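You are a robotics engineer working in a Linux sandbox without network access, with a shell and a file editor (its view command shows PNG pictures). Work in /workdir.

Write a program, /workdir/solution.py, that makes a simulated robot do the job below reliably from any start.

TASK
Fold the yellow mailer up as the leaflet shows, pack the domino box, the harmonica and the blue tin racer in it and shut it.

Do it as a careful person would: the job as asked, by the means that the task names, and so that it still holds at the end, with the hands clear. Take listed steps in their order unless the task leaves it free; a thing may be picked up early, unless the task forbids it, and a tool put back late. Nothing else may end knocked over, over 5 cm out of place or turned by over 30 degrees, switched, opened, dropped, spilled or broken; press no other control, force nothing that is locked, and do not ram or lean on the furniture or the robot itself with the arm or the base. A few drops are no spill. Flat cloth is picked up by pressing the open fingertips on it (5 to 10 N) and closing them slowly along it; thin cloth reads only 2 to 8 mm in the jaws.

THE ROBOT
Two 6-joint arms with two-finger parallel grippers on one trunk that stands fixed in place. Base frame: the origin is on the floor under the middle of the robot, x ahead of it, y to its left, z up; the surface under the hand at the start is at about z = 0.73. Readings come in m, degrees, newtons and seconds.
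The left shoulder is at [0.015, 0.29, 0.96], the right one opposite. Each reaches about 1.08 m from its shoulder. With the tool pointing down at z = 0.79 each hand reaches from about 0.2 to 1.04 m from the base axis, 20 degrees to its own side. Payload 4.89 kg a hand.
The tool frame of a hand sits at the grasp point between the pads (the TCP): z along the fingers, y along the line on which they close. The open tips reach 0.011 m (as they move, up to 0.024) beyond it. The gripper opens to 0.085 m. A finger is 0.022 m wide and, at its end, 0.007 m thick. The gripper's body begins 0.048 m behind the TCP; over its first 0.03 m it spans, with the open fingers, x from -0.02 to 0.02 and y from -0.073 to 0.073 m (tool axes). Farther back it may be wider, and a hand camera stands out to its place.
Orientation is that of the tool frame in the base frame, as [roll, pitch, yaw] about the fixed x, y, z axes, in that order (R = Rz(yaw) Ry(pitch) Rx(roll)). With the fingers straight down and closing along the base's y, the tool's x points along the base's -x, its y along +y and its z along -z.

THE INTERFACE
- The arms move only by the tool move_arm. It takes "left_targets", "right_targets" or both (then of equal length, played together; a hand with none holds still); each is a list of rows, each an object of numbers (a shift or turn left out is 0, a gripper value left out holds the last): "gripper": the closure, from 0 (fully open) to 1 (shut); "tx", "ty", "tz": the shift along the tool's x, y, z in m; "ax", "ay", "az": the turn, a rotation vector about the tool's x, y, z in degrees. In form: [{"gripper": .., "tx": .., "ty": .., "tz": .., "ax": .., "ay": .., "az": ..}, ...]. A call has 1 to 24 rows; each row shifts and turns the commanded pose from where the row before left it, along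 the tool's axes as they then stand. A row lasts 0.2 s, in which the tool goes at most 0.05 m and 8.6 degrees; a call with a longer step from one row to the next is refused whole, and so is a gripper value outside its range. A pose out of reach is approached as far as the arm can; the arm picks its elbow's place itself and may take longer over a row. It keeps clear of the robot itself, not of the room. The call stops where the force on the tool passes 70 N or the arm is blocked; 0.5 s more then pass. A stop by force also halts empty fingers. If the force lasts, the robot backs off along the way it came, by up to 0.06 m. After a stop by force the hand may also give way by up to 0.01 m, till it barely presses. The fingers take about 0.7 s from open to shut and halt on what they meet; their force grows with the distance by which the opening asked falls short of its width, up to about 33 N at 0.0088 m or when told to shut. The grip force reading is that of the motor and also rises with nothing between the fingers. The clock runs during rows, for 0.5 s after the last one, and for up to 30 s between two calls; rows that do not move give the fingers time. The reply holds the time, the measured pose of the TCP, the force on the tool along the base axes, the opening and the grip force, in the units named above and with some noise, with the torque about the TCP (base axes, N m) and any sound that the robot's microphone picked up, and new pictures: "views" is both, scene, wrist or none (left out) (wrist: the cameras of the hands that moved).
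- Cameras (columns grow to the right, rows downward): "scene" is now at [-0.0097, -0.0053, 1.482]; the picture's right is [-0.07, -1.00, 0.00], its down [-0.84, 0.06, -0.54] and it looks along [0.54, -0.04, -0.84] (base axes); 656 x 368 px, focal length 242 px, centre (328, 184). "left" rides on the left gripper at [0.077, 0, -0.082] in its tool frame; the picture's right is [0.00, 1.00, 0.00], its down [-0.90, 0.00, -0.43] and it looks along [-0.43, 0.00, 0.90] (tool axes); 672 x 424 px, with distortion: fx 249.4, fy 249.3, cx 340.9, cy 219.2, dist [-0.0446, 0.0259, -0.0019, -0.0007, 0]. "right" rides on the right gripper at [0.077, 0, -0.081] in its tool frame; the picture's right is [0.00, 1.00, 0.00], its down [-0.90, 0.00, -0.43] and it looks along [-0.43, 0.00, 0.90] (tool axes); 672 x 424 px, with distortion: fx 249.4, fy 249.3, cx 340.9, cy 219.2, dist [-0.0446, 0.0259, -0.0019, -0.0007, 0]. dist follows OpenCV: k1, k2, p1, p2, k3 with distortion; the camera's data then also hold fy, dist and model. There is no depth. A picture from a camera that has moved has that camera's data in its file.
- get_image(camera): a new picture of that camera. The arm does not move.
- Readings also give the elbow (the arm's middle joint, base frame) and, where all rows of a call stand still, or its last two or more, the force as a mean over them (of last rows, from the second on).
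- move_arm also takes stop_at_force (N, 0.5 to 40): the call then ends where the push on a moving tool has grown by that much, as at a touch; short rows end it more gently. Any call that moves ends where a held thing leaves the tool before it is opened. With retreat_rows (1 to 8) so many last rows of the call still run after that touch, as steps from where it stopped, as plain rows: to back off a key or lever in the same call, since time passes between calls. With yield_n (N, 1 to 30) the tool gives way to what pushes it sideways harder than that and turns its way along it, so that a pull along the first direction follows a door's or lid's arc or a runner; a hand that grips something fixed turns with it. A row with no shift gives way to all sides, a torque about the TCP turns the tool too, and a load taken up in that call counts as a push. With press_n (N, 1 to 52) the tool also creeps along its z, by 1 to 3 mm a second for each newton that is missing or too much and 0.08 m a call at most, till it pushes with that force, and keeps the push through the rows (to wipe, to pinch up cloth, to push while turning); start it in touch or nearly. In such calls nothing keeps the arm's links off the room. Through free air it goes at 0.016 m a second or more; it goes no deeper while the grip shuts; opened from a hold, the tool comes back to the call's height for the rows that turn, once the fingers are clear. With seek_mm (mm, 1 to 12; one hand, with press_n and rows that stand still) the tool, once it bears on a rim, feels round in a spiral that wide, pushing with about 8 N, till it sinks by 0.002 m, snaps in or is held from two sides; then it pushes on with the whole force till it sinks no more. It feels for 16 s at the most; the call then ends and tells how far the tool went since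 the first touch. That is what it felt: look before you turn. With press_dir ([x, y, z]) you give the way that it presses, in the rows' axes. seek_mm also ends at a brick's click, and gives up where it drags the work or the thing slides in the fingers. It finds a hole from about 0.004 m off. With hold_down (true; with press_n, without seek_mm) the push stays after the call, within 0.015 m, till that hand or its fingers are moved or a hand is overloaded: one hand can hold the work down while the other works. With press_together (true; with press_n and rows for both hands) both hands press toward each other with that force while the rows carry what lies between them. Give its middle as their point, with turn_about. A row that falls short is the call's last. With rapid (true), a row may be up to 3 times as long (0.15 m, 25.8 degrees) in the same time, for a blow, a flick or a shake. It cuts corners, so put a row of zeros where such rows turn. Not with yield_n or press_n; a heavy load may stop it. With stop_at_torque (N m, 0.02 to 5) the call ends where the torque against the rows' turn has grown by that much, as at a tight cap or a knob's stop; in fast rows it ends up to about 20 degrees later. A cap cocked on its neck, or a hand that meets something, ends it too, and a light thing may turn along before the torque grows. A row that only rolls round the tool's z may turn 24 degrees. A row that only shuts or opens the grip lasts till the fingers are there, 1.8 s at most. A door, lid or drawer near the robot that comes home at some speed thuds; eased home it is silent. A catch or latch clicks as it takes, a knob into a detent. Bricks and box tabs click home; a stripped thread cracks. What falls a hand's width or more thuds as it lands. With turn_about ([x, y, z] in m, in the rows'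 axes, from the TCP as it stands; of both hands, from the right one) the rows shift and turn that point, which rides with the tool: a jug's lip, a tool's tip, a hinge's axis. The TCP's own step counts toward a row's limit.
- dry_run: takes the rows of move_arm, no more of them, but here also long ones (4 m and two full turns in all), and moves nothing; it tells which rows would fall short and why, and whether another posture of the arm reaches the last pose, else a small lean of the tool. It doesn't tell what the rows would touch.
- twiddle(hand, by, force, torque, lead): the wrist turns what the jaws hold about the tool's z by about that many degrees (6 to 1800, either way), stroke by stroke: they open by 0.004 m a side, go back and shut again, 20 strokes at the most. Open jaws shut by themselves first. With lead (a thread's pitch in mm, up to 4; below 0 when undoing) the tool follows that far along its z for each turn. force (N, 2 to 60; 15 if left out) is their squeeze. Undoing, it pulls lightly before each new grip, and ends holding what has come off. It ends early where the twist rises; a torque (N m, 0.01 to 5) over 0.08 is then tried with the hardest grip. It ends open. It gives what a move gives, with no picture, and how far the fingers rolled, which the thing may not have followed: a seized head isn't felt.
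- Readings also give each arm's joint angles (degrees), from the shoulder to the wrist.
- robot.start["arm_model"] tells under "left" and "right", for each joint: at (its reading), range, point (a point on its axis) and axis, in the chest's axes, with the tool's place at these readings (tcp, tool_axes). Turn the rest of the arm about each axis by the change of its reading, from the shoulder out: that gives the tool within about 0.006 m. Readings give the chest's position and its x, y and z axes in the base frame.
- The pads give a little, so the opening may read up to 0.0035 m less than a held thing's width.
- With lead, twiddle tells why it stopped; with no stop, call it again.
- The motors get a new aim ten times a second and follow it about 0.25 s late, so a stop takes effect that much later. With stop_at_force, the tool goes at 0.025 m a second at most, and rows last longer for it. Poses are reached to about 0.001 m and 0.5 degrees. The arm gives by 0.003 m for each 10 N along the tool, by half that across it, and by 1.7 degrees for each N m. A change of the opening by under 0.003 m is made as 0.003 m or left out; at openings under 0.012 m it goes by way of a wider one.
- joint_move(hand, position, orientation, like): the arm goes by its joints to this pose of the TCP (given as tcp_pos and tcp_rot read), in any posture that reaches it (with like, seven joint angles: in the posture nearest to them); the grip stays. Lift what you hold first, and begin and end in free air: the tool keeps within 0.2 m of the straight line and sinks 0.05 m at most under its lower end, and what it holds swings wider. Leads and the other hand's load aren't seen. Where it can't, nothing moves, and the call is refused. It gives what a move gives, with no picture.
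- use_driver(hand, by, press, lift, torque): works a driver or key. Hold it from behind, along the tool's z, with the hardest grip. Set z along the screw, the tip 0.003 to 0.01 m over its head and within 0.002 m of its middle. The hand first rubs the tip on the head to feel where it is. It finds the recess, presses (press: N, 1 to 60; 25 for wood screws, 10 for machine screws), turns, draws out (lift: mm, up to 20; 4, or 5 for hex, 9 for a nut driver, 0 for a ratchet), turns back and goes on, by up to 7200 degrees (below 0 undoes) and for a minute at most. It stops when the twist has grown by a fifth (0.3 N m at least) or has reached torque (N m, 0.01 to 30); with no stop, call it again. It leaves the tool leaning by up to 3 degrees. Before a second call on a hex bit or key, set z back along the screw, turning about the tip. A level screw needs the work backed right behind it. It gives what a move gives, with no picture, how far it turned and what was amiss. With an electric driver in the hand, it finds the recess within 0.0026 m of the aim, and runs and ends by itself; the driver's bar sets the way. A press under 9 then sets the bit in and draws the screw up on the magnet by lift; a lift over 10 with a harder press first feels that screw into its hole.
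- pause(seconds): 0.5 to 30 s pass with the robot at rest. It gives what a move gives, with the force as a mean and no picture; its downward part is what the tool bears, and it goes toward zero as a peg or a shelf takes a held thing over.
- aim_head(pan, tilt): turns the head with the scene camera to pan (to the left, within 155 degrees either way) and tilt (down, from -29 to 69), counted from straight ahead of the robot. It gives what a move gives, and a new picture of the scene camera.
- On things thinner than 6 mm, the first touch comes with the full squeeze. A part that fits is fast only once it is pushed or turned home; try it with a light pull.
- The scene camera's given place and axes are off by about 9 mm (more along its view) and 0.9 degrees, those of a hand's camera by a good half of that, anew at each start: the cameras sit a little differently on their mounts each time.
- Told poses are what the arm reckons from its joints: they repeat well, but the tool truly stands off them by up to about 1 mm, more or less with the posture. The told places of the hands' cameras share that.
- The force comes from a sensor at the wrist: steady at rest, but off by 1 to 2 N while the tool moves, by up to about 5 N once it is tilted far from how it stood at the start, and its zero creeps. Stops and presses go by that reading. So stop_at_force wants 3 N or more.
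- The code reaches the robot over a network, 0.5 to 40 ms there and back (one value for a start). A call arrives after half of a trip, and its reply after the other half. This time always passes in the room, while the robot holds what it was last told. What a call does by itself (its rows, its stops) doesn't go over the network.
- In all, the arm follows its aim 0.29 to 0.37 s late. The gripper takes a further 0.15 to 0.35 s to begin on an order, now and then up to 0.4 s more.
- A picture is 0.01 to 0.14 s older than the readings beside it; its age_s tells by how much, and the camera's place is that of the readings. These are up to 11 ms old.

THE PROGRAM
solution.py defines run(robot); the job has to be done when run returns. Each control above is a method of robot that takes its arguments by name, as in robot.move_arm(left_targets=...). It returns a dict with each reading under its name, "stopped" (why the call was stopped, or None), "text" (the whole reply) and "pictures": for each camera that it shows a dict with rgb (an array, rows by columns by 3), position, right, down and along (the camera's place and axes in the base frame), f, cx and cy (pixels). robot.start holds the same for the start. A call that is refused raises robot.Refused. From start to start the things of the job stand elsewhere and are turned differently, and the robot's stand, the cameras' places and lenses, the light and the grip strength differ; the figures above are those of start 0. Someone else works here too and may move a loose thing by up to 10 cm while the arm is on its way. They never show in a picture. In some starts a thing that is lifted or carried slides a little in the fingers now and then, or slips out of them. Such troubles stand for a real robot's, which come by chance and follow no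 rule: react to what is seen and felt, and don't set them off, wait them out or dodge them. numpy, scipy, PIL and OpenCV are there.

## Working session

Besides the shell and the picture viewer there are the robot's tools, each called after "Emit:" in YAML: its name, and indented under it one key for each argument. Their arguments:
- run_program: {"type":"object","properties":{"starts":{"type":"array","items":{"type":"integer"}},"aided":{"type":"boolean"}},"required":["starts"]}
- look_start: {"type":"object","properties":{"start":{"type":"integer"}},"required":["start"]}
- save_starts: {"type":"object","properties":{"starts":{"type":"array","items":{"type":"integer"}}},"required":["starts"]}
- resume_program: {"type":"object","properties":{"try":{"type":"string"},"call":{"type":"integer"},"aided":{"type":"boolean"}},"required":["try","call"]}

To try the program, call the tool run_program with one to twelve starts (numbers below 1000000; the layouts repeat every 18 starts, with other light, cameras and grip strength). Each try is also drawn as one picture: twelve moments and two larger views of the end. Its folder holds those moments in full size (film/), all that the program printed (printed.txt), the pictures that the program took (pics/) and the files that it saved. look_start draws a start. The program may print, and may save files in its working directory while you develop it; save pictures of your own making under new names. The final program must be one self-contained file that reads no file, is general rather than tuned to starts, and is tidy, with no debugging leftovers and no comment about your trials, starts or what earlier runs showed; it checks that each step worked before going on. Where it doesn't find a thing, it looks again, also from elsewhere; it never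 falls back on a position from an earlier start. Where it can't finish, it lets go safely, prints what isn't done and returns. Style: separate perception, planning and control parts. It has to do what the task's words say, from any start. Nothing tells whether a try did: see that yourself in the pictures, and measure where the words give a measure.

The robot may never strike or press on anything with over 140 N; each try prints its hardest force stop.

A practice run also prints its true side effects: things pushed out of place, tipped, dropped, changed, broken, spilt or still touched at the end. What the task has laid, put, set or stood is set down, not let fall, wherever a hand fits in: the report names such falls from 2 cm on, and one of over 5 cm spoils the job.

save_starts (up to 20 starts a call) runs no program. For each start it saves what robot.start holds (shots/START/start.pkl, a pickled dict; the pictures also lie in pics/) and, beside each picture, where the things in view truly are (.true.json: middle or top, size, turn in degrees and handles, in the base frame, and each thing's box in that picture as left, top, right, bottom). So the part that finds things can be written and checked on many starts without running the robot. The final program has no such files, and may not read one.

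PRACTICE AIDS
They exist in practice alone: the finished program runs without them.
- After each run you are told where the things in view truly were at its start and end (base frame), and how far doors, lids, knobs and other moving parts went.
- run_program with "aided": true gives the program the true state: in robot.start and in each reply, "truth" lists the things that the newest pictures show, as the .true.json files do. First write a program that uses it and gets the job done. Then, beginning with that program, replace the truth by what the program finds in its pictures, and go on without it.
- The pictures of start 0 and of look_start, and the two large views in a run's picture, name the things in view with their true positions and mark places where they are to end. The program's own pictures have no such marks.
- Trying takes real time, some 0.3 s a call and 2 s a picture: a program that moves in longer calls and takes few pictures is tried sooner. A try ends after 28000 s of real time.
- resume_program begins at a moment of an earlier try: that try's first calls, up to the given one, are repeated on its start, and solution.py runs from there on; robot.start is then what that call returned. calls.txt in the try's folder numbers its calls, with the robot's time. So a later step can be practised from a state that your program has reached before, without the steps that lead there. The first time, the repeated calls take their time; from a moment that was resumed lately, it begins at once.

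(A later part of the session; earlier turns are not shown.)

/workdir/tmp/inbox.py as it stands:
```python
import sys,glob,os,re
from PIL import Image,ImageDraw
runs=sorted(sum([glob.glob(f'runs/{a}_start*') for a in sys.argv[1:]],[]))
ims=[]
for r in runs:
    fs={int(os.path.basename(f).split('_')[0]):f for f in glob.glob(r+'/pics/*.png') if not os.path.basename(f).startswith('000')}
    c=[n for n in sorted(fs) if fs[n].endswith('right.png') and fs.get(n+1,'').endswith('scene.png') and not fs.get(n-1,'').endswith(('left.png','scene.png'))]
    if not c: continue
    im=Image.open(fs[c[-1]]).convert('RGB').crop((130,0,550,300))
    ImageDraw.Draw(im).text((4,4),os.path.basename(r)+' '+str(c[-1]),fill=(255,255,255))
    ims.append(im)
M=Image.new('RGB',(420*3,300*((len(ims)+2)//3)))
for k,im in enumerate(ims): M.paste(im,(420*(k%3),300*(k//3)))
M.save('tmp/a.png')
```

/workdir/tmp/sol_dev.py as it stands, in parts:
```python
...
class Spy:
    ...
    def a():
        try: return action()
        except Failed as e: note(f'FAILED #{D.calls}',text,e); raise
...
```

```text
truly, parts that move: yellow mailer front wall turns from 90 (shut) to 0 (open) degrees: 0 at the start, 0 to 158.8 on the way, 89.3 at the end; yellow mailer right front ear turns from 90 (shut) to 0 (open) degrees: -0 at the start, -69.6 to 153.9 on the way, 89.5 at the end; yellow mailer left front ear turns from 90 (shut) to 0 (open) degrees: -0 at the start, -69.6 to 154.8 on the way, 89.5 at the end; yellow mailer right outer wall turns from 90 (shut) to 0 (open) degrees: 0 at the start, 0 to 90.5 on the way, 89.6 at the end; yellow mailer right wall top turns from 90 (shut) to 0 (open) degrees: 0 at the start, -3.1 to 91.7 on the way, 89 at the end; yellow mailer right inner wall turns from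 90 (shut) to 0 (open) degrees: 0 at the start, 0 to 139.8 on the way, 90.4 at the end; yellow mailer left outer wall turns from 90 (shut) to 0 (open) degrees: 0 at the start, -0.8 to 90.4 on the way, 89.6 at the end; yellow mailer back wall turns from 90 (shut) to 0 (open) degrees: -0 at the start, -0.1 to 158.9 on the way, 91 at the end
The mailer is folded, packed and shut.

start 215: the program ran to its end; ended at 902 s after 469 calls; force stops 0; side effects: none; picture: runs/078_start215/film.png
truly, at the start (base frame, m): yellow mailer middle [0.417, 0.101, 0.731], turned -89.0 degrees; domino box middle [0.452, -0.213, 0.748], turned -88.0 degrees; yellow mailer inside top [0.421, 0.101, 0.733], turned -89.0 degrees; harmonica middle [0.622, -0.214, 0.748], turned -87.0 degrees; blue tin racer middle [0.542, -0.213, 0.748], turned -97.0 degrees; posting board middle [0.522, -0.213, 0.734], turned -91.0 degrees; yellow mailer lid middle [0.603, 0.103, 0.731], turned to -0.0 degrees (shut 90.0, open 0.0); yellow mailer left lid wing middle [0.602, 0.22, 0.731], turned to 0.0 degrees (shut 90.0, open 0.0); yellow mailer tuck flap middle [0.692, 0.105, 0.731], turned to -0.0 degrees (shut 90.0, open 0.0); yellow mailer back wall middle [0.511, 0.102, 0.731], turned to -0.0 degrees (shut 90.0, open 0.0); yellow mailer left back ear middle [0.508, 0.23, 0.731], turned to 0.0 degrees (shut 90.0, open 0.0); yellow mailer right lid wing middle [0.606, -0.013, 0.731], turned to 0.0 degrees (shut 90.0, open 0.0); mailer leaflet middle [0.829, -0.02, 0.863], turned -95.0 degrees; yellow mailer right inner wall middle [0.42, -0.106, 0.731], turned to 0.0 degrees (shut 90.0, open 0.0); yellow mailer right back ear middle [0.511, -0.025, 0.731], turned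 to 0.0 degrees (shut 90.0, open 0.0); yellow mailer right wall top middle [0.419, -0.071, 0.731], turned to 0.0 degrees (shut 90.0, open 0.0)
truly, at the end (base frame, m): yellow mailer left wall top middle [0.435, 0.25, 0.797], turned to 90.0 degrees (shut 90.0, open 0.0); yellow mailer right wall top middle [0.442, 0.049, 0.797], turned to 89.2 degrees (shut 90.0, open 0.0); yellow mailer left lid wing middle [0.435, 0.242, 0.771], turned to 89.1 degrees (shut 90.0, open 0.0); yellow mailer left outer wall middle [0.435, 0.253, 0.764], turned to 89.6 degrees (shut 90.0, open 0.0); yellow mailer right lid wing middle [0.442, 0.057, 0.771], turned to 89.1 degrees (shut 90.0, open 0.0); yellow mailer left inner wall middle [0.435, 0.246, 0.765], turned to 89.4 degrees (shut 90.0, open 0.0); yellow mailer right outer wall middle [0.443, 0.046, 0.764], turned to 89.6 degrees (shut 90.0, open 0.0); yellow mailer right inner wall middle [0.442, 0.053, 0.765], turned to 90.2 degrees (shut 90.0, open 0.0); yellow mailer lid middle [0.439, 0.15, 0.795], turned to 90.2 degrees (shut 90.0, open 0.0); yellow mailer back wall middle [0.5, 0.152, 0.764], turned to 91.0 degrees (shut 90.0, open 0.0); yellow mailer tuck flap middle [0.38, 0.147, 0.765], turned to 89.5 degrees (shut 90.0, open 0.0); yellow mailer front wall middle [0.377, 0.147, 0.764], turned to 89.3 degrees (shut 90.0, open 0.0); posting board middle [0.522, -0.213, 0.734], turned -91.0 degrees; mailer leaflet middle [0.829, -0.02, 0.863], turned -95.0 degrees; buggy body middle [0.55, 0.711, 0.746], turned -90.0 degrees; buggy wing middle [0.75, 0.65, 0.773], turned -90.0 degrees
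truly, parts that move: yellow mailer lid turns from 90 (shut) to 0 (open) degrees: -0 at the start, -81.6 to 90.2 on the way, 90.2 at the end; yellow mailer left lid wing turns from 90 (shut) to 0 (open) degrees: 0 at the start, 0 to 146.9 on the way, 89.1 at the end; yellow mailer tuck flap turns from 90 (shut) to 0 (open) degrees: -0 at the start, -31.5 to 107.3 on the way, 89.5 at the end; yellow mailer back wall turns from 90 (shut) to 0 (open) degrees: -0 at the start, -0.1 to 159.2 on the way, 91 at the end; yellow mailer left back ear turns from 90 (shut) to 0 (open) degrees: 0 at the start, -72.2 to 153.2 on the way, 89.6 at the end; yellow mailer right lid wing turns from 90 (shut) to 0 (open) degrees: 0 at the start, -3.4 to 147.5 on the way, 89.1 at the end; yellow mailer right inner wall turns from 90 (shut) to 0 (open) degrees: 0 at the start, 0 to 137.1 on the way, 90.2 at the end; yellow mailer right back ear turns from 90 (shut) to 0 (open) degrees: 0 at the start, -72.2 to 152.6 on the way, 89.6 at the end
packing: the fingers did not shut on it
The mailer is folded, packed and shut.

start 216: the program ran to its end; ended at 847 s after 441 calls; force stops 0; side effects: none; picture: runs/078_start216/film.png
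truly, at the start (base frame, m): yellow mailer middle [0.379, 0.152, 0.731], turned -102.0 degrees; domino box middle [0.635, -0.277, 0.748], turned 74.0 degrees; yellow mailer inside top [0.383, 0.151, 0.733], turned -102.0 degrees; harmonica middle [0.475, -0.221, 0.748], turned 75.0 degrees; blue tin racer middle [0.55, -0.247, 0.748], turned 65.0 degrees; yellow mailer lid middle [0.561, 0.112, 0.731], turned to -0.0 degrees (shut 90.0, open 0.0); yellow mailer back wall middle [0.471, 0.132, 0.731], turned to -0.0 degrees (shut 90.0, open 0.0); yellow mailer tuck flap middle [0.648, 0.093, 0.731], turned to -0.0 degrees (shut 90.0, open 0.0); yellow mailer right lid wing middle [0.537, -0.002, 0.731], turned to 0.0 degrees (shut 90.0, open 0.0); yellow mailer left lid wing middle [0.586, 0.225, 0.731], turned to 0.0 degrees (shut 90.0, open 0.0); posting board middle [0.569, -0.254, 0.734], turned 71.0 degrees; yellow mailer right back ear middle [0.442, 0.007, 0.731], turned to 0.0 degrees (shut 90.0, open 0.0); yellow mailer left back ear middle [0.497, 0.256, 0.731], turned to 0.0 degrees (shut 90.0, open 0.0); yellow mailer right outer wall middle [0.35, 0.019, 0.731], turned to 0.0 degrees (shut 90.0, open 0.0); yellow mailer left outer wall middle [0.408, 0.285, 0.731], turned to 0.0 degrees (shut 90.0, open 0.0); mailer leaflet middle [0.843, 0.21, 0.863], turned -107.0 degrees
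truly, at the end (base frame, m): yellow mailer left wall top middle [0.409, 0.218, 0.796], turned to 91.4 degrees (shut 90.0, open 0.0); yellow mailer right wall top middle [0.385, 0.019, 0.797], turned to 89.1 degrees (shut 90.0, open 0.0); yellow mailer left lid wing middle [0.408, 0.21, 0.771], turned to 89.1 degrees (shut 90.0, open 0.0); yellow mailer right lid wing middle [0.386, 0.026, 0.771], turned to 89.1 degrees (shut 90.0, open 0.0); yellow mailer left outer wall middle [0.409, 0.221, 0.764], turned to 89.6 degrees (shut 90.0, open 0.0); yellow mailer right outer wall middle [0.385, 0.015, 0.764], turned to 89.6 degrees (shut 90.0, open 0.0); yellow mailer left inner wall middle [0.408, 0.214, 0.764], turned to 87.9 degrees (shut 90.0, open 0.0); yellow mailer right inner wall middle [0.385, 0.022, 0.765], turned to 90.3 degrees (shut 90.0, open 0.0); yellow mailer lid middle [0.397, 0.118, 0.795], turned to 90.6 degrees (shut 90.0, open 0.0); yellow mailer back wall middle [0.457, 0.111, 0.764], turned to 90.9 degrees (shut 90.0, open 0.0); yellow mailer tuck flap middle [0.338, 0.125, 0.764], turned to 89.0 degrees (shut 90.0, open 0.0); yellow mailer front wall middle [0.335, 0.125, 0.764], turned to 89.5 degrees (shut 90.0, open 0.0); posting board middle [0.569, -0.254, 0.734], turned 71.0 degrees; mailer leaflet middle [0.843, 0.21, 0.863], turned -107.0 degrees
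truly, parts that move: yellow mailer lid turns from 90 (shut) to 0 (open) degrees: -0 at the start, -82.4 to 90.6 on the way, 90.6 at the end; yellow mailer back wall turns from 90 (shut) to 0 (open) degrees: -0 at the start, -0.1 to 159 on the way, 90.9 at the end; yellow mailer tuck flap turns from 90 (shut) to 0 (open) degrees: -0 at the start, -31.8 to 106.9 on the way, 89 at the end; yellow mailer right lid wing turns from 90 (shut) to 0 (open) degrees: 0 at the start, -3.8 to 146.9 on the way, 89.1 at the end; yellow mailer left lid wing turns from 90 (shut) to 0 (open) degrees: 0 at the start, 0 to 147.1 on the way, 89.1 at the end; yellow mailer right back ear turns from 90 (shut) to 0 (open) degrees: 0 at the start, -71.6 to 153.4 on the way, 89.6 at the end; yellow mailer left back ear turns from 90 (shut) to 0 (open) degrees: 0 at the start, -71.6 to 153.9 on the way, 89.6 at the end; yellow mailer right outer wall turns from 90 (shut) to 0 (open) degrees: 0 at the start, -1.8 to 90.4 on the way, 89.6 at the end
The mailer is folded, packed and shut.

start 217: the program ran to its end; ended at 845 s after 435 calls; force stops 0; side effects: none; picture: runs/078_start217/film.png
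truly, at the start (base frame, m): yellow mailer middle [0.379, 0.093, 0.731], turned -67.0 degrees; domino box middle [0.343, -0.237, 0.748], turned -109.0 degrees; yellow mailer inside top [0.382, 0.095, 0.733], turned -67.0 degrees; harmonica middle [0.501, -0.301, 0.748], turned -108.0 degrees; blue tin racer middle [0.426, -0.271, 0.748], turned -118.0 degrees; yellow mailer right lid wing middle [0.597, 0.061, 0.731], turned to 0.0 degrees (shut 90.0, open 0.0); yellow mailer lid middle [0.55, 0.167, 0.731], turned to -0.0 degrees (shut 90.0, open 0.0); yellow mailer right back ear middle [0.514, 0.013, 0.731], turned to 0.0 degrees (shut 90.0, open 0.0); yellow mailer tuck flap middle [0.631, 0.203, 0.731], turned to -0.0 degrees (shut 90.0, open 0.0); posting board middle [0.408, -0.263, 0.734], turned -112.0 degrees; yellow mailer back wall middle [0.465, 0.131, 0.731], turned to -0.0 degrees (shut 90.0, open 0.0); mailer leaflet middle [0.877, -0.059, 0.863], turned -94.0 degrees; yellow mailer right outer wall middle [0.433, -0.031, 0.731], turned to 0.0 degrees (shut 90.0, open 0.0); yellow mailer left lid wing middle [0.504, 0.274, 0.731], turned to 0.0 degrees (shut 90.0, open 0.0); yellow mailer right wall top middle [0.447, -0.064, 0.731], turned to 0.0 degrees (shut 90.0, open 0.0); yellow mailer right inner wall middle [0.461, -0.097, 0.731], turned to 0.0 degrees (shut 90.0, open 0.0)
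truly, at the end (base frame, m): yellow mailer left wall top middle [0.426, 0.232, 0.797], turned to 89.9 degrees (shut 90.0, open 0.0); yellow mailer right wall top middle [0.421, 0.031, 0.797], turned to 89.3 degrees (shut 90.0, open 0.0); yellow mailer left lid wing middle [0.426, 0.224, 0.77], turned to 89.1 degrees (shut 90.0, open 0.0); yellow mailer left outer wall middle [0.426, 0.235, 0.764], turned to 89.6 degrees (shut 90.0, open 0.0); yellow mailer right lid wing middle [0.421, 0.039, 0.77], turned to 89.1 degrees (shut 90.0, open 0.0); yellow mailer right outer wall middle [0.42, 0.028, 0.764], turned to 89.6 degrees (shut 90.0, open 0.0); yellow mailer left inner wall middle [0.426, 0.228, 0.765], turned to 89.5 degrees (shut 90.0, open 0.0); yellow mailer right inner wall middle [0.421, 0.035, 0.765], turned to 90.0 degrees (shut 90.0, open 0.0); yellow mailer left front ear middle [0.392, 0.233, 0.763], turned to 89.5 degrees (shut 90.0, open 0.0); yellow mailer right front ear middle [0.386, 0.032, 0.763], turned to 89.5 degrees (shut 90.0, open 0.0); yellow mailer lid middle [0.424, 0.132, 0.795], turned to 90.8 degrees (shut 90.0, open 0.0); yellow mailer back wall middle [0.484, 0.13, 0.764], turned to 91.0 degrees (shut 90.0, open 0.0); yellow mailer tuck flap middle [0.364, 0.133, 0.764], turned to 88.8 degrees (shut 90.0, open 0.0); yellow mailer front wall middle [0.361, 0.133, 0.764], turned to 89.4 degrees (shut 90.0, open 0.0); posting board middle [0.408, -0.263, 0.734], turned -112.0 degrees; mailer leaflet middle [0.877, -0.059, 0.863], turned -94.0 degrees
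truly, parts that move: yellow mailer right lid wing turns from 90 (shut) to 0 (open) degrees: 0 at the start, -3.9 to 146.6 on the way, 89.1 at the end; yellow mailer lid turns from 90 (shut) to 0 (open) degrees: -0 at the start, -82.9 to 90.8 on the way, 90.8 at the end; yellow mailer right back ear turns from 90 (shut) to 0 (open) degrees: 0 at the start, -71.8 to 154.3 on the way, 89.6 at the end; yellow mailer tuck flap turns from 90 (shut) to 0 (open) degrees: -0 at the start, -31.8 to 107.9 on the way, 88.8 at the end; yellow mailer back wall turns from 90 (shut) to 0 (open) degrees: -0 at the start, -0.1 to 159.1 on the way, 91 at the end; yellow mailer right outer wall turns from 90 (shut) to 0 (open) degrees: 0 at the start, -1.3 to 90.5 on the way, 89.6 at the end; yellow mailer left lid wing turns from 90 (shut) to 0 (open) degrees: 0 at the start, 0 to 147.2 on the way, 89.1 at the end; yellow mailer right wall top turns from 90 (shut) to 0 (open) degrees: 0 at the start, -3.1 to 91.7 on the way, 89.3 at the end
The mailer is folded, packed and shut.

start 221: the program ran to its end; ended at 867 s after 453 calls; force stops 0; side effects: none; picture: runs/078_start221/film.png
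truly, at the start (base frame, m): yellow mailer middle [0.409, 0.246, 0.731], turned -53.0 degrees; domino box middle [0.51, -0.055, 0.748], turned -177.0 degrees; yellow mailer inside top [0.412, 0.249, 0.733], turned -53.0 degrees; harmonica middle [0.511, -0.225, 0.748], turned -176.0 degrees; blue tin racer middle [0.51, -0.145, 0.748], turned 174.0 degrees; yellow mailer right lid wing middle [0.628, 0.266, 0.731], turned to 0.0 degrees (shut 90.0, open 0.0); yellow mailer lid middle [0.558, 0.358, 0.731], turned to -0.0 degrees (shut 90.0, open 0.0); yellow mailer right back ear middle [0.559, 0.2, 0.731], turned to 0.0 degrees (shut 90.0, open 0.0); yellow mailer back wall middle [0.484, 0.303, 0.731], turned to -0.0 degrees (shut 90.0, open 0.0); yellow mailer tuck flap middle [0.629, 0.412, 0.731], turned to -0.0 degrees (shut 90.0, open 0.0); posting board middle [0.51, -0.125, 0.734], turned -180.0 degrees; yellow mailer left lid wing middle [0.488, 0.452, 0.731], turned to 0.0 degrees (shut 90.0, open 0.0); yellow mailer right outer wall middle [0.49, 0.137, 0.731], turned to 0.0 degrees (shut 90.0, open 0.0); yellow mailer right wall top middle [0.512, 0.109, 0.731], turned to 0.0 degrees (shut 90.0, open 0.0); mailer leaflet middle [0.879, 0.246, 0.863], turned -82.0 degrees; yellow mailer left back ear middle [0.406, 0.404, 0.731], turned to 0.0 degrees (shut 90.0, open 0.0)
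truly, at the end (base frame, m): yellow mailer left wall top middle [0.432, 0.349, 0.797], turned to 90.2 degrees (shut 90.0, open 0.0); yellow mailer right wall top middle [0.486, 0.156, 0.797], turned to 88.4 degrees (shut 90.0, open 0.0); yellow mailer left lid wing middle [0.434, 0.342, 0.77], turned to 89.1 degrees (shut 90.0, open 0.0); yellow mailer left outer wall middle [0.431, 0.352, 0.764], turned to 89.6 degrees (shut 90.0, open 0.0); yellow mailer right lid wing middle [0.484, 0.164, 0.77], turned to 89.1 degrees (shut 90.0, open 0.0); yellow mailer right outer wall middle [0.486, 0.153, 0.764], turned to 89.6 degrees (shut 90.0, open 0.0); yellow mailer left inner wall middle [0.433, 0.345, 0.764], turned to 89.2 degrees (shut 90.0, open 0.0); yellow mailer right inner wall middle [0.485, 0.16, 0.765], turned to 90.9 degrees (shut 90.0, open 0.0); yellow mailer right front ear middle [0.453, 0.147, 0.763], turned to 89.5 degrees (shut 90.0, open 0.0); yellow mailer lid middle [0.459, 0.253, 0.795], turned to 90.9 degrees (shut 90.0, open 0.0); yellow mailer back wall middle [0.517, 0.269, 0.764], turned to 90.9 degrees (shut 90.0, open 0.0); yellow mailer tuck flap middle [0.402, 0.237, 0.764], turned to 88.7 degrees (shut 90.0, open 0.0); yellow mailer front wall middle [0.399, 0.236, 0.764], turned to 89.5 degrees (shut 90.0, open 0.0); posting board middle [0.51, -0.125, 0.734], turned -180.0 degrees; mailer leaflet middle [0.879, 0.246, 0.863], turned -82.0 degrees
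truly, parts that move: yellow mailer right lid wing turns from 90 (shut) to 0 (open) degrees: 0 at the start, -2.9 to 147.1 on the way, 89.1 at the end; yellow mailer lid turns from 90 (shut) to 0 (open) degrees: -0 at the start, -82.1 to 90.9 on the way, 90.9 at the end; yellow mailer right back ear turns from 90 (shut) to 0 (open) degrees: 0 at the start, -73.6 to 154 on the way, 89.6 at the end; yellow mailer back wall turns from 90 (shut) to 0 (open) degrees: -0 at the start, -0.1 to 159.7 on the way, 90.9 at the end; yellow mailer tuck flap turns from 90 (shut) to 0 (open) degrees: -0 at the start, -30.9 to 105 on the way, 88.7 at the end; yellow mailer left lid wing turns from 90 (shut) to 0 (open) degrees: 0 at the start, 0 to 146.3 on the way, 89.1 at the end; yellow mailer right outer wall turns from 90 (shut) to 0 (open) degrees: 0 at the start, -0.2 to 90.5 on the way, 89.6 at the end; yellow mailer right wall top turns from 90 (shut) to 0 (open) degrees: 0 at the start, -2.7 to 90.9 on the way, 88.4 at the end
The mailer is folded, packed and shut.

start 223: the program ran to its end; ended at 807 s after 420 calls; force stops 0; side effects: none; picture: runs/078_start223/film.png
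truly, at the start (base frame, m): yellow mailer middle [0.416, 0.045, 0.731], turned -75.0 degrees; domino box middle [0.602, -0.309, 0.748], turned 106.0 degrees; yellow mailer inside top [0.419, 0.046, 0.733], turned -75.0 degrees; harmonica middle [0.436, -0.348, 0.748], turned 107.0 degrees; blue tin racer middle [0.514, -0.33, 0.748], turned 97.0 degrees; yellow mailer right back ear middle [0.539, -0.053, 0.731], turned to 0.0 degrees (shut 90.0, open 0.0); yellow mailer right lid wing middle [0.627, -0.017, 0.731], turned to 0.0 degrees (shut 90.0, open 0.0); yellow mailer back wall middle [0.506, 0.07, 0.731], turned to -0.0 degrees (shut 90.0, open 0.0); yellow mailer lid middle [0.595, 0.095, 0.731], turned to -0.0 degrees (shut 90.0, open 0.0); yellow mailer right outer wall middle [0.451, -0.086, 0.731], turned to 0.0 degrees (shut 90.0, open 0.0); yellow mailer tuck flap middle [0.681, 0.118, 0.731], turned to -0.0 degrees (shut 90.0, open 0.0); yellow mailer right wall top middle [0.461, -0.12, 0.731], turned to 0.0 degrees (shut 90.0, open 0.0); yellow mailer left lid wing middle [0.565, 0.207, 0.731], turned to 0.0 degrees (shut 90.0, open 0.0); yellow mailer right inner wall middle [0.47, -0.154, 0.731], turned to 0.0 degrees (shut 90.0, open 0.0); yellow mailer left back ear middle [0.471, 0.193, 0.731], turned to 0.0 degrees (shut 90.0, open 0.0); posting board middle [0.534, -0.326, 0.734], turned 103.0 degrees
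truly, at the end (base frame, m): yellow mailer left wall top middle [0.447, 0.159, 0.797], turned to 90.0 degrees (shut 90.0, open 0.0); yellow mailer right wall top middle [0.446, -0.041, 0.797], turned to 88.7 degrees (shut 90.0, open 0.0); yellow mailer left lid wing middle [0.447, 0.151, 0.771], turned to 89.1 degrees (shut 90.0, open 0.0); yellow mailer left outer wall middle [0.447, 0.162, 0.764], turned to 89.6 degrees (shut 90.0, open 0.0); yellow mailer right lid wing middle [0.446, -0.034, 0.771], turned to 89.1 degrees (shut 90.0, open 0.0); yellow mailer right outer wall middle [0.446, -0.045, 0.764], turned to 89.6 degrees (shut 90.0, open 0.0); yellow mailer left inner wall middle [0.447, 0.155, 0.765], turned to 89.4 degrees (shut 90.0, open 0.0); yellow mailer right inner wall middle [0.446, -0.038, 0.765], turned to 90.7 degrees (shut 90.0, open 0.0); yellow mailer lid middle [0.447, 0.059, 0.795], turned to 90.7 degrees (shut 90.0, open 0.0); yellow mailer back wall middle [0.507, 0.058, 0.764], turned to 90.9 degrees (shut 90.0, open 0.0); yellow mailer tuck flap middle [0.388, 0.059, 0.764], turned to 88.9 degrees (shut 90.0, open 0.0); yellow mailer front wall middle [0.385, 0.059, 0.764], turned to 89.4 degrees (shut 90.0, open 0.0); posting board middle [0.534, -0.326, 0.734], turned 103.0 degrees; mailer leaflet middle [0.899, 0.099, 0.863], turned -86.0 degrees
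truly, parts that move: yellow mailer right back ear turns from 90 (shut) to 0 (open) degrees: 0 at the start, -72.2 to 154.3 on the way, 89.6 at the end; yellow mailer right lid wing turns from 90 (shut) to 0 (open) degrees: 0 at the start, -3.4 to 146.8 on the way, 89.1 at the end; yellow mailer back wall turns from 90 (shut) to 0 (open) degrees: -0 at the start, -0.1 to 159.2 on the way, 90.9 at the end; yellow mailer lid turns from 90 (shut) to 0 (open) degrees: -0 at the start, -82.7 to 90.7 on the way, 90.7 at the end; yellow mailer right outer wall turns from 90 (shut) to 0 (open) degrees: 0 at the start, -0.8 to 90.5 on the way, 89.6 at the end; yellow mailer tuck flap turns from 90 (shut) to 0 (open) degrees: -0 at the start, -31.3 to 108.6 on the way, 88.9 at the end; yellow mailer right wall top turns from 90 (shut) to 0 (open) degrees: 0 at the start, -3.2 to 91 on the way, 88.7 at the end; yellow mailer left lid wing turns from 90 (shut) to 0 (open) degrees: 0 at the start, 0 to 147.2 on the way, 89.1 at the end
The mailer is folded, packed and shut.

start 227: the program ran to its end; ended at 845 s after 432 calls; force stops 0; side effects: none; picture: runs/078_start227/film.png
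truly, at the start (base frame, m): yellow mailer middle [0.428, 0.097, 0.731], turned -99.0 degrees; domino box middle [0.529, -0.254, 0.748], turned -107.0 degrees; yellow mailer inside top [0.432, 0.096, 0.733], turned -99.0 degrees; harmonica middle [0.689, -0.312, 0.748], turned -106.0 degrees; blue tin racer middle [0.614, -0.284, 0.748], turned -116.0 degrees; posting board middle [0.595, -0.278, 0.734], turned -110.0 degrees; yellow mailer back wall middle [0.521, 0.083, 0.731], turned to -0.0 degrees (shut 90.0, open 0.0); yellow mailer lid middle [0.613, 0.068, 0.731], turned to -0.0 degrees (shut 90.0, open 0.0); yellow mailer left back ear middle [0.54, 0.209, 0.731], turned to 0.0 degrees (shut 90.0, open 0.0); yellow mailer left lid wing middle [0.631, 0.183, 0.731], turned to 0.0 degrees (shut 90.0, open 0.0); yellow mailer right back ear middle [0.501, -0.043, 0.731], turned to 0.0 degrees (shut 90.0, open 0.0); yellow mailer right lid wing middle [0.596, -0.047, 0.731], turned to 0.0 degrees (shut 90.0, open 0.0); yellow mailer tuck flap middle [0.7, 0.055, 0.731], turned to -0.0 degrees (shut 90.0, open 0.0); yellow mailer left outer wall middle [0.449, 0.231, 0.731], turned to 0.0 degrees (shut 90.0, open 0.0); yellow mailer left wall top middle [0.455, 0.267, 0.731], turned to 0.0 degrees (shut 90.0, open 0.0); yellow mailer right outer wall middle [0.408, -0.037, 0.731], turned to 0.0 degrees (shut 90.0, open 0.0)
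truly, at the end (base frame, m): yellow mailer left wall top middle [0.435, 0.215, 0.797], turned to 87.6 degrees (shut 90.0, open 0.0); yellow mailer right wall top middle [0.425, 0.015, 0.797], turned to 88.6 degrees (shut 90.0, open 0.0); yellow mailer left lid wing middle [0.436, 0.207, 0.77], turned to 89.1 degrees (shut 90.0, open 0.0); yellow mailer right lid wing middle [0.426, 0.023, 0.77], turned to 89.1 degrees (shut 90.0, open 0.0); yellow mailer left outer wall middle [0.435, 0.219, 0.764], turned to 89.6 degrees (shut 90.0, open 0.0); yellow mailer right outer wall middle [0.425, 0.012, 0.764], turned to 89.6 degrees (shut 90.0, open 0.0); yellow mailer left inner wall middle [0.435, 0.211, 0.765], turned to 91.8 degrees (shut 90.0, open 0.0); yellow mailer right inner wall middle [0.425, 0.019, 0.765], turned to 90.7 degrees (shut 90.0, open 0.0); yellow mailer right front ear middle [0.391, 0.017, 0.763], turned to 89.6 degrees (shut 90.0, open 0.0); yellow mailer lid middle [0.431, 0.115, 0.795], turned to 91.1 degrees (shut 90.0, open 0.0); yellow mailer back wall middle [0.491, 0.112, 0.764], turned to 90.8 degrees (shut 90.0, open 0.0); yellow mailer tuck flap middle [0.371, 0.118, 0.763], turned to 88.5 degrees (shut 90.0, open 0.0); yellow mailer front wall middle [0.368, 0.118, 0.764], turned to 89.5 degrees (shut 90.0, open 0.0); posting board middle [0.595, -0.278, 0.734], turned -110.0 degrees
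truly, parts that move: yellow mailer back wall turns from 90 (shut) to 0 (open) degrees: -0 at the start, -0.1 to 159 on the way, 90.8 at the end; yellow mailer lid turns from 90 (shut) to 0 (open) degrees: -0 at the start, -82.7 to 91.1 on the way, 91.1 at the end; yellow mailer left back ear turns from 90 (shut) to 0 (open) degrees: 0 at the start, -71.6 to 153.4 on the way, 89.6 at the end; yellow mailer left lid wing turns from 90 (shut) to 0 (open) degrees: 0 at the start, 0 to 148.1 on the way, 89.1 at the end; yellow mailer right back ear turns from 90 (shut) to 0 (open) degrees: 0 at the start, -71.6 to 156.1 on the way, 89.6 at the end; yellow mailer right lid wing turns from 90 (shut) to 0 (open) degrees: 0 at the start, -3.8 to 146.3 on the way, 89.1 at the end; yellow mailer tuck flap turns from 90 (shut) to 0 (open) degrees: -0 at the start, -31.8 to 109 on the way, 88.5 at the end; yellow mailer left outer wall turns from 90 (shut) to 0 (open) degrees: 0 at the start, -0.1 to 90.4 on the way, 89.6 at the end
The mailer is folded, packed and shut.

start 229: the program ran to its end; ended at 867 s after 448 calls; force stops 2, the hardest at 70 N; side effects: none; picture: runs/078_start229/film.png
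truly, at the start (base frame, m): yellow mailer middle [0.406, 0.19, 0.731], turned -68.0 degrees; domino box middle [0.477, -0.202, 0.748], turned -64.0 degrees; yellow mailer inside top [0.409, 0.192, 0.733], turned -68.0 degrees; harmonica middle [0.634, -0.137, 0.748], turned -63.0 degrees; blue tin racer middle [0.56, -0.167, 0.748], turned -73.0 degrees; yellow mailer tuck flap middle [0.661, 0.293, 0.731], turned to -0.0 degrees (shut 90.0, open 0.0); posting board middle [0.542, -0.175, 0.734], turned -67.0 degrees; yellow mailer lid middle [0.579, 0.26, 0.731], turned to -0.0 degrees (shut 90.0, open 0.0); yellow mailer left lid wing middle [0.536, 0.368, 0.731], turned to 0.0 degrees (shut 90.0, open 0.0); yellow mailer right lid wing middle [0.623, 0.153, 0.731], turned to 0.0 degrees (shut 90.0, open 0.0); yellow mailer back wall middle [0.493, 0.226, 0.731], turned to -0.0 degrees (shut 90.0, open 0.0); yellow mailer left back ear middle [0.444, 0.343, 0.731], turned to 0.0 degrees (shut 90.0, open 0.0); mailer leaflet middle [0.9, 0.06, 0.863], turned -104.0 degrees; yellow mailer right back ear middle [0.539, 0.107, 0.731], turned to 0.0 degrees (shut 90.0, open 0.0)
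truly, at the end (base frame, m): yellow mailer right wall top middle [0.425, 0.104, 0.797], turned to 89.5 degrees (shut 90.0, open 0.0); yellow mailer left wall top middle [0.418, 0.304, 0.797], turned to 90.3 degrees (shut 90.0, open 0.0); yellow mailer right lid wing middle [0.425, 0.112, 0.771], turned to 89.1 degrees (shut 90.0, open 0.0); yellow mailer right outer wall middle [0.425, 0.101, 0.764], turned to 89.6 degrees (shut 90.0, open 0.0); yellow mailer left lid wing middle [0.418, 0.296, 0.771], turned to 89.1 degrees (shut 90.0, open 0.0); yellow mailer left outer wall middle [0.418, 0.308, 0.764], turned to 89.6 degrees (shut 90.0, open 0.0); yellow mailer right inner wall middle [0.425, 0.108, 0.765], turned to 89.9 degrees (shut 90.0, open 0.0); yellow mailer left inner wall middle [0.418, 0.3, 0.764], turned to 89.0 degrees (shut 90.0, open 0.0); yellow mailer lid middle [0.422, 0.204, 0.795], turned to 90.3 degrees (shut 90.0, open 0.0); yellow mailer back wall middle [0.482, 0.206, 0.764], turned to 90.9 degrees (shut 90.0, open 0.0); yellow mailer tuck flap middle [0.363, 0.202, 0.765], turned to 89.4 degrees (shut 90.0, open 0.0); yellow mailer front wall middle [0.36, 0.202, 0.764], turned to 89.4 degrees (shut 90.0, open 0.0); posting board middle [0.542, -0.175, 0.734], turned -67.0 degrees; mailer leaflet middle [0.9, 0.06, 0.863], turned -104.0 degrees
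truly, parts that move: yellow mailer tuck flap turns from 90 (shut) to 0 (open) degrees: -0 at the start, -32.4 to 108.1 on the way, 89.4 at the end; yellow mailer lid turns from 90 (shut) to 0 (open) degrees: -0 at the start, -82.3 to 90.3 on the way, 90.3 at the end; yellow mailer left lid wing turns from 90 (shut) to 0 (open) degrees: 0 at the start, 0 to 147.3 on the way, 89.1 at the end; yellow mailer right lid wing turns from 90 (shut) to 0 (open) degrees: 0 at the start, -3.4 to 146.9 on the way, 89.1 at the end; yellow mailer back wall turns from 90 (shut) to 0 (open) degrees: -0 at the start, -0.1 to 159.2 on the way, 90.9 at the end; yellow mailer left back ear turns from 90 (shut) to 0 (open) degrees: 0 at the start, -72.3 to 153.6 on the way, 89.6 at the end; yellow mailer right back ear turns from 90 (shut) to 0 (open) degrees: 0 at the start, -72.3 to 153.8 on the way, 89.6 at the end; yellow mailer left inner wall turns from 90 (shut) to 0 (open) degrees: 0 at the start, 0 to 129.9 on the way, 89 at the end
the left side wall: stopped in row 1 (left hand): the force on the tool passed its limit at 70 N (the readings are from after the stop); the commanded pose is now the measured one
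The mailer is folded, packed and shut.
```

```bash
cd /workdir; cmp solution.py runs/078_start212/solution.py && echo identical; grep -nE "open\(|truth|pickle|json|imwrite|\.save\(|start [0-9]|TODO" solution.py; python tmp/inbox.py 078; python - <<'E'
from PIL import Image
im=Image.open('/workdir/tmp/a.png'); im.resize((im.width*3//4,im.height*3//4)).save('/workdir/tmp/a.png')
import glob
rs=sorted(glob.glob('/workdir/runs/078_start*'))
M=Image.new('RGB',(4*320,3*180))
for k,r in enumerate(rs): M.paste(Image.open(sorted(glob.glob(r+'/pics/*scene.png'))[-1]).convert('RGB').crop((150,70,470,250)),(320*(k%4),180*(k//4)))
M.save('/workdir/tmp/b.png')
E
```

```text
identical
```

View /workdir/tmp/a.png

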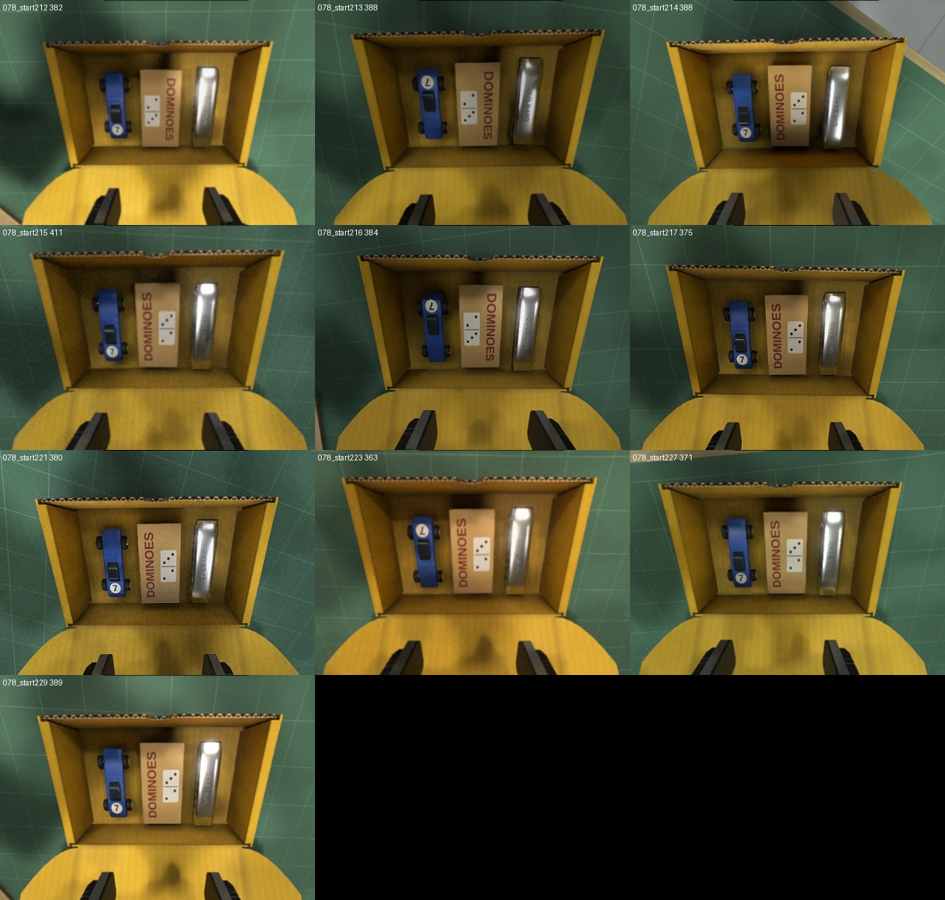

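View /workdir/tmp/b.png

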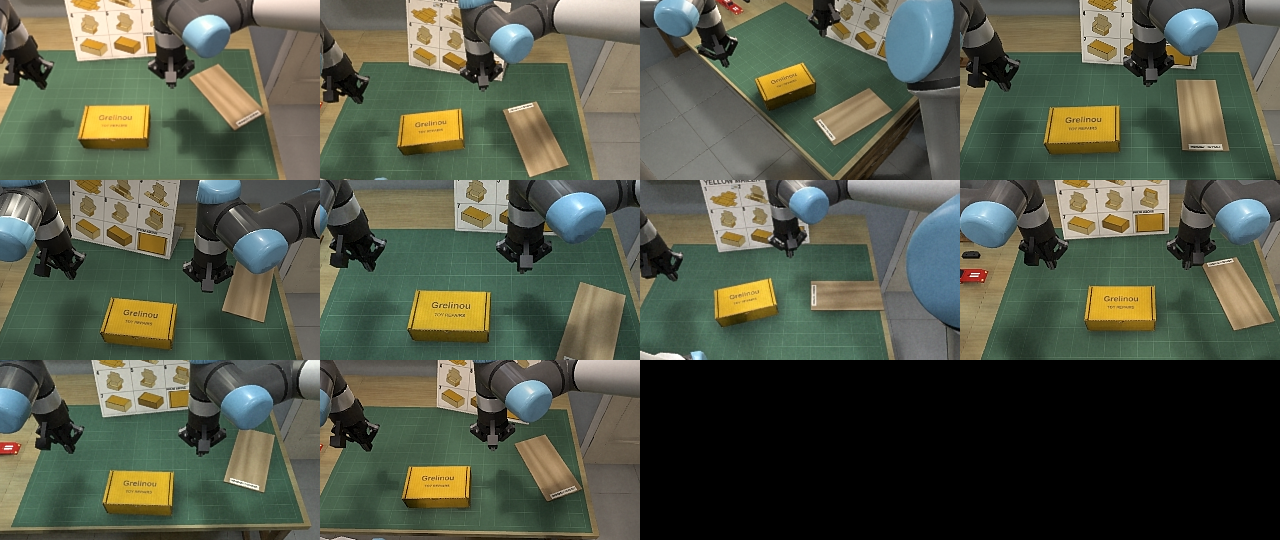

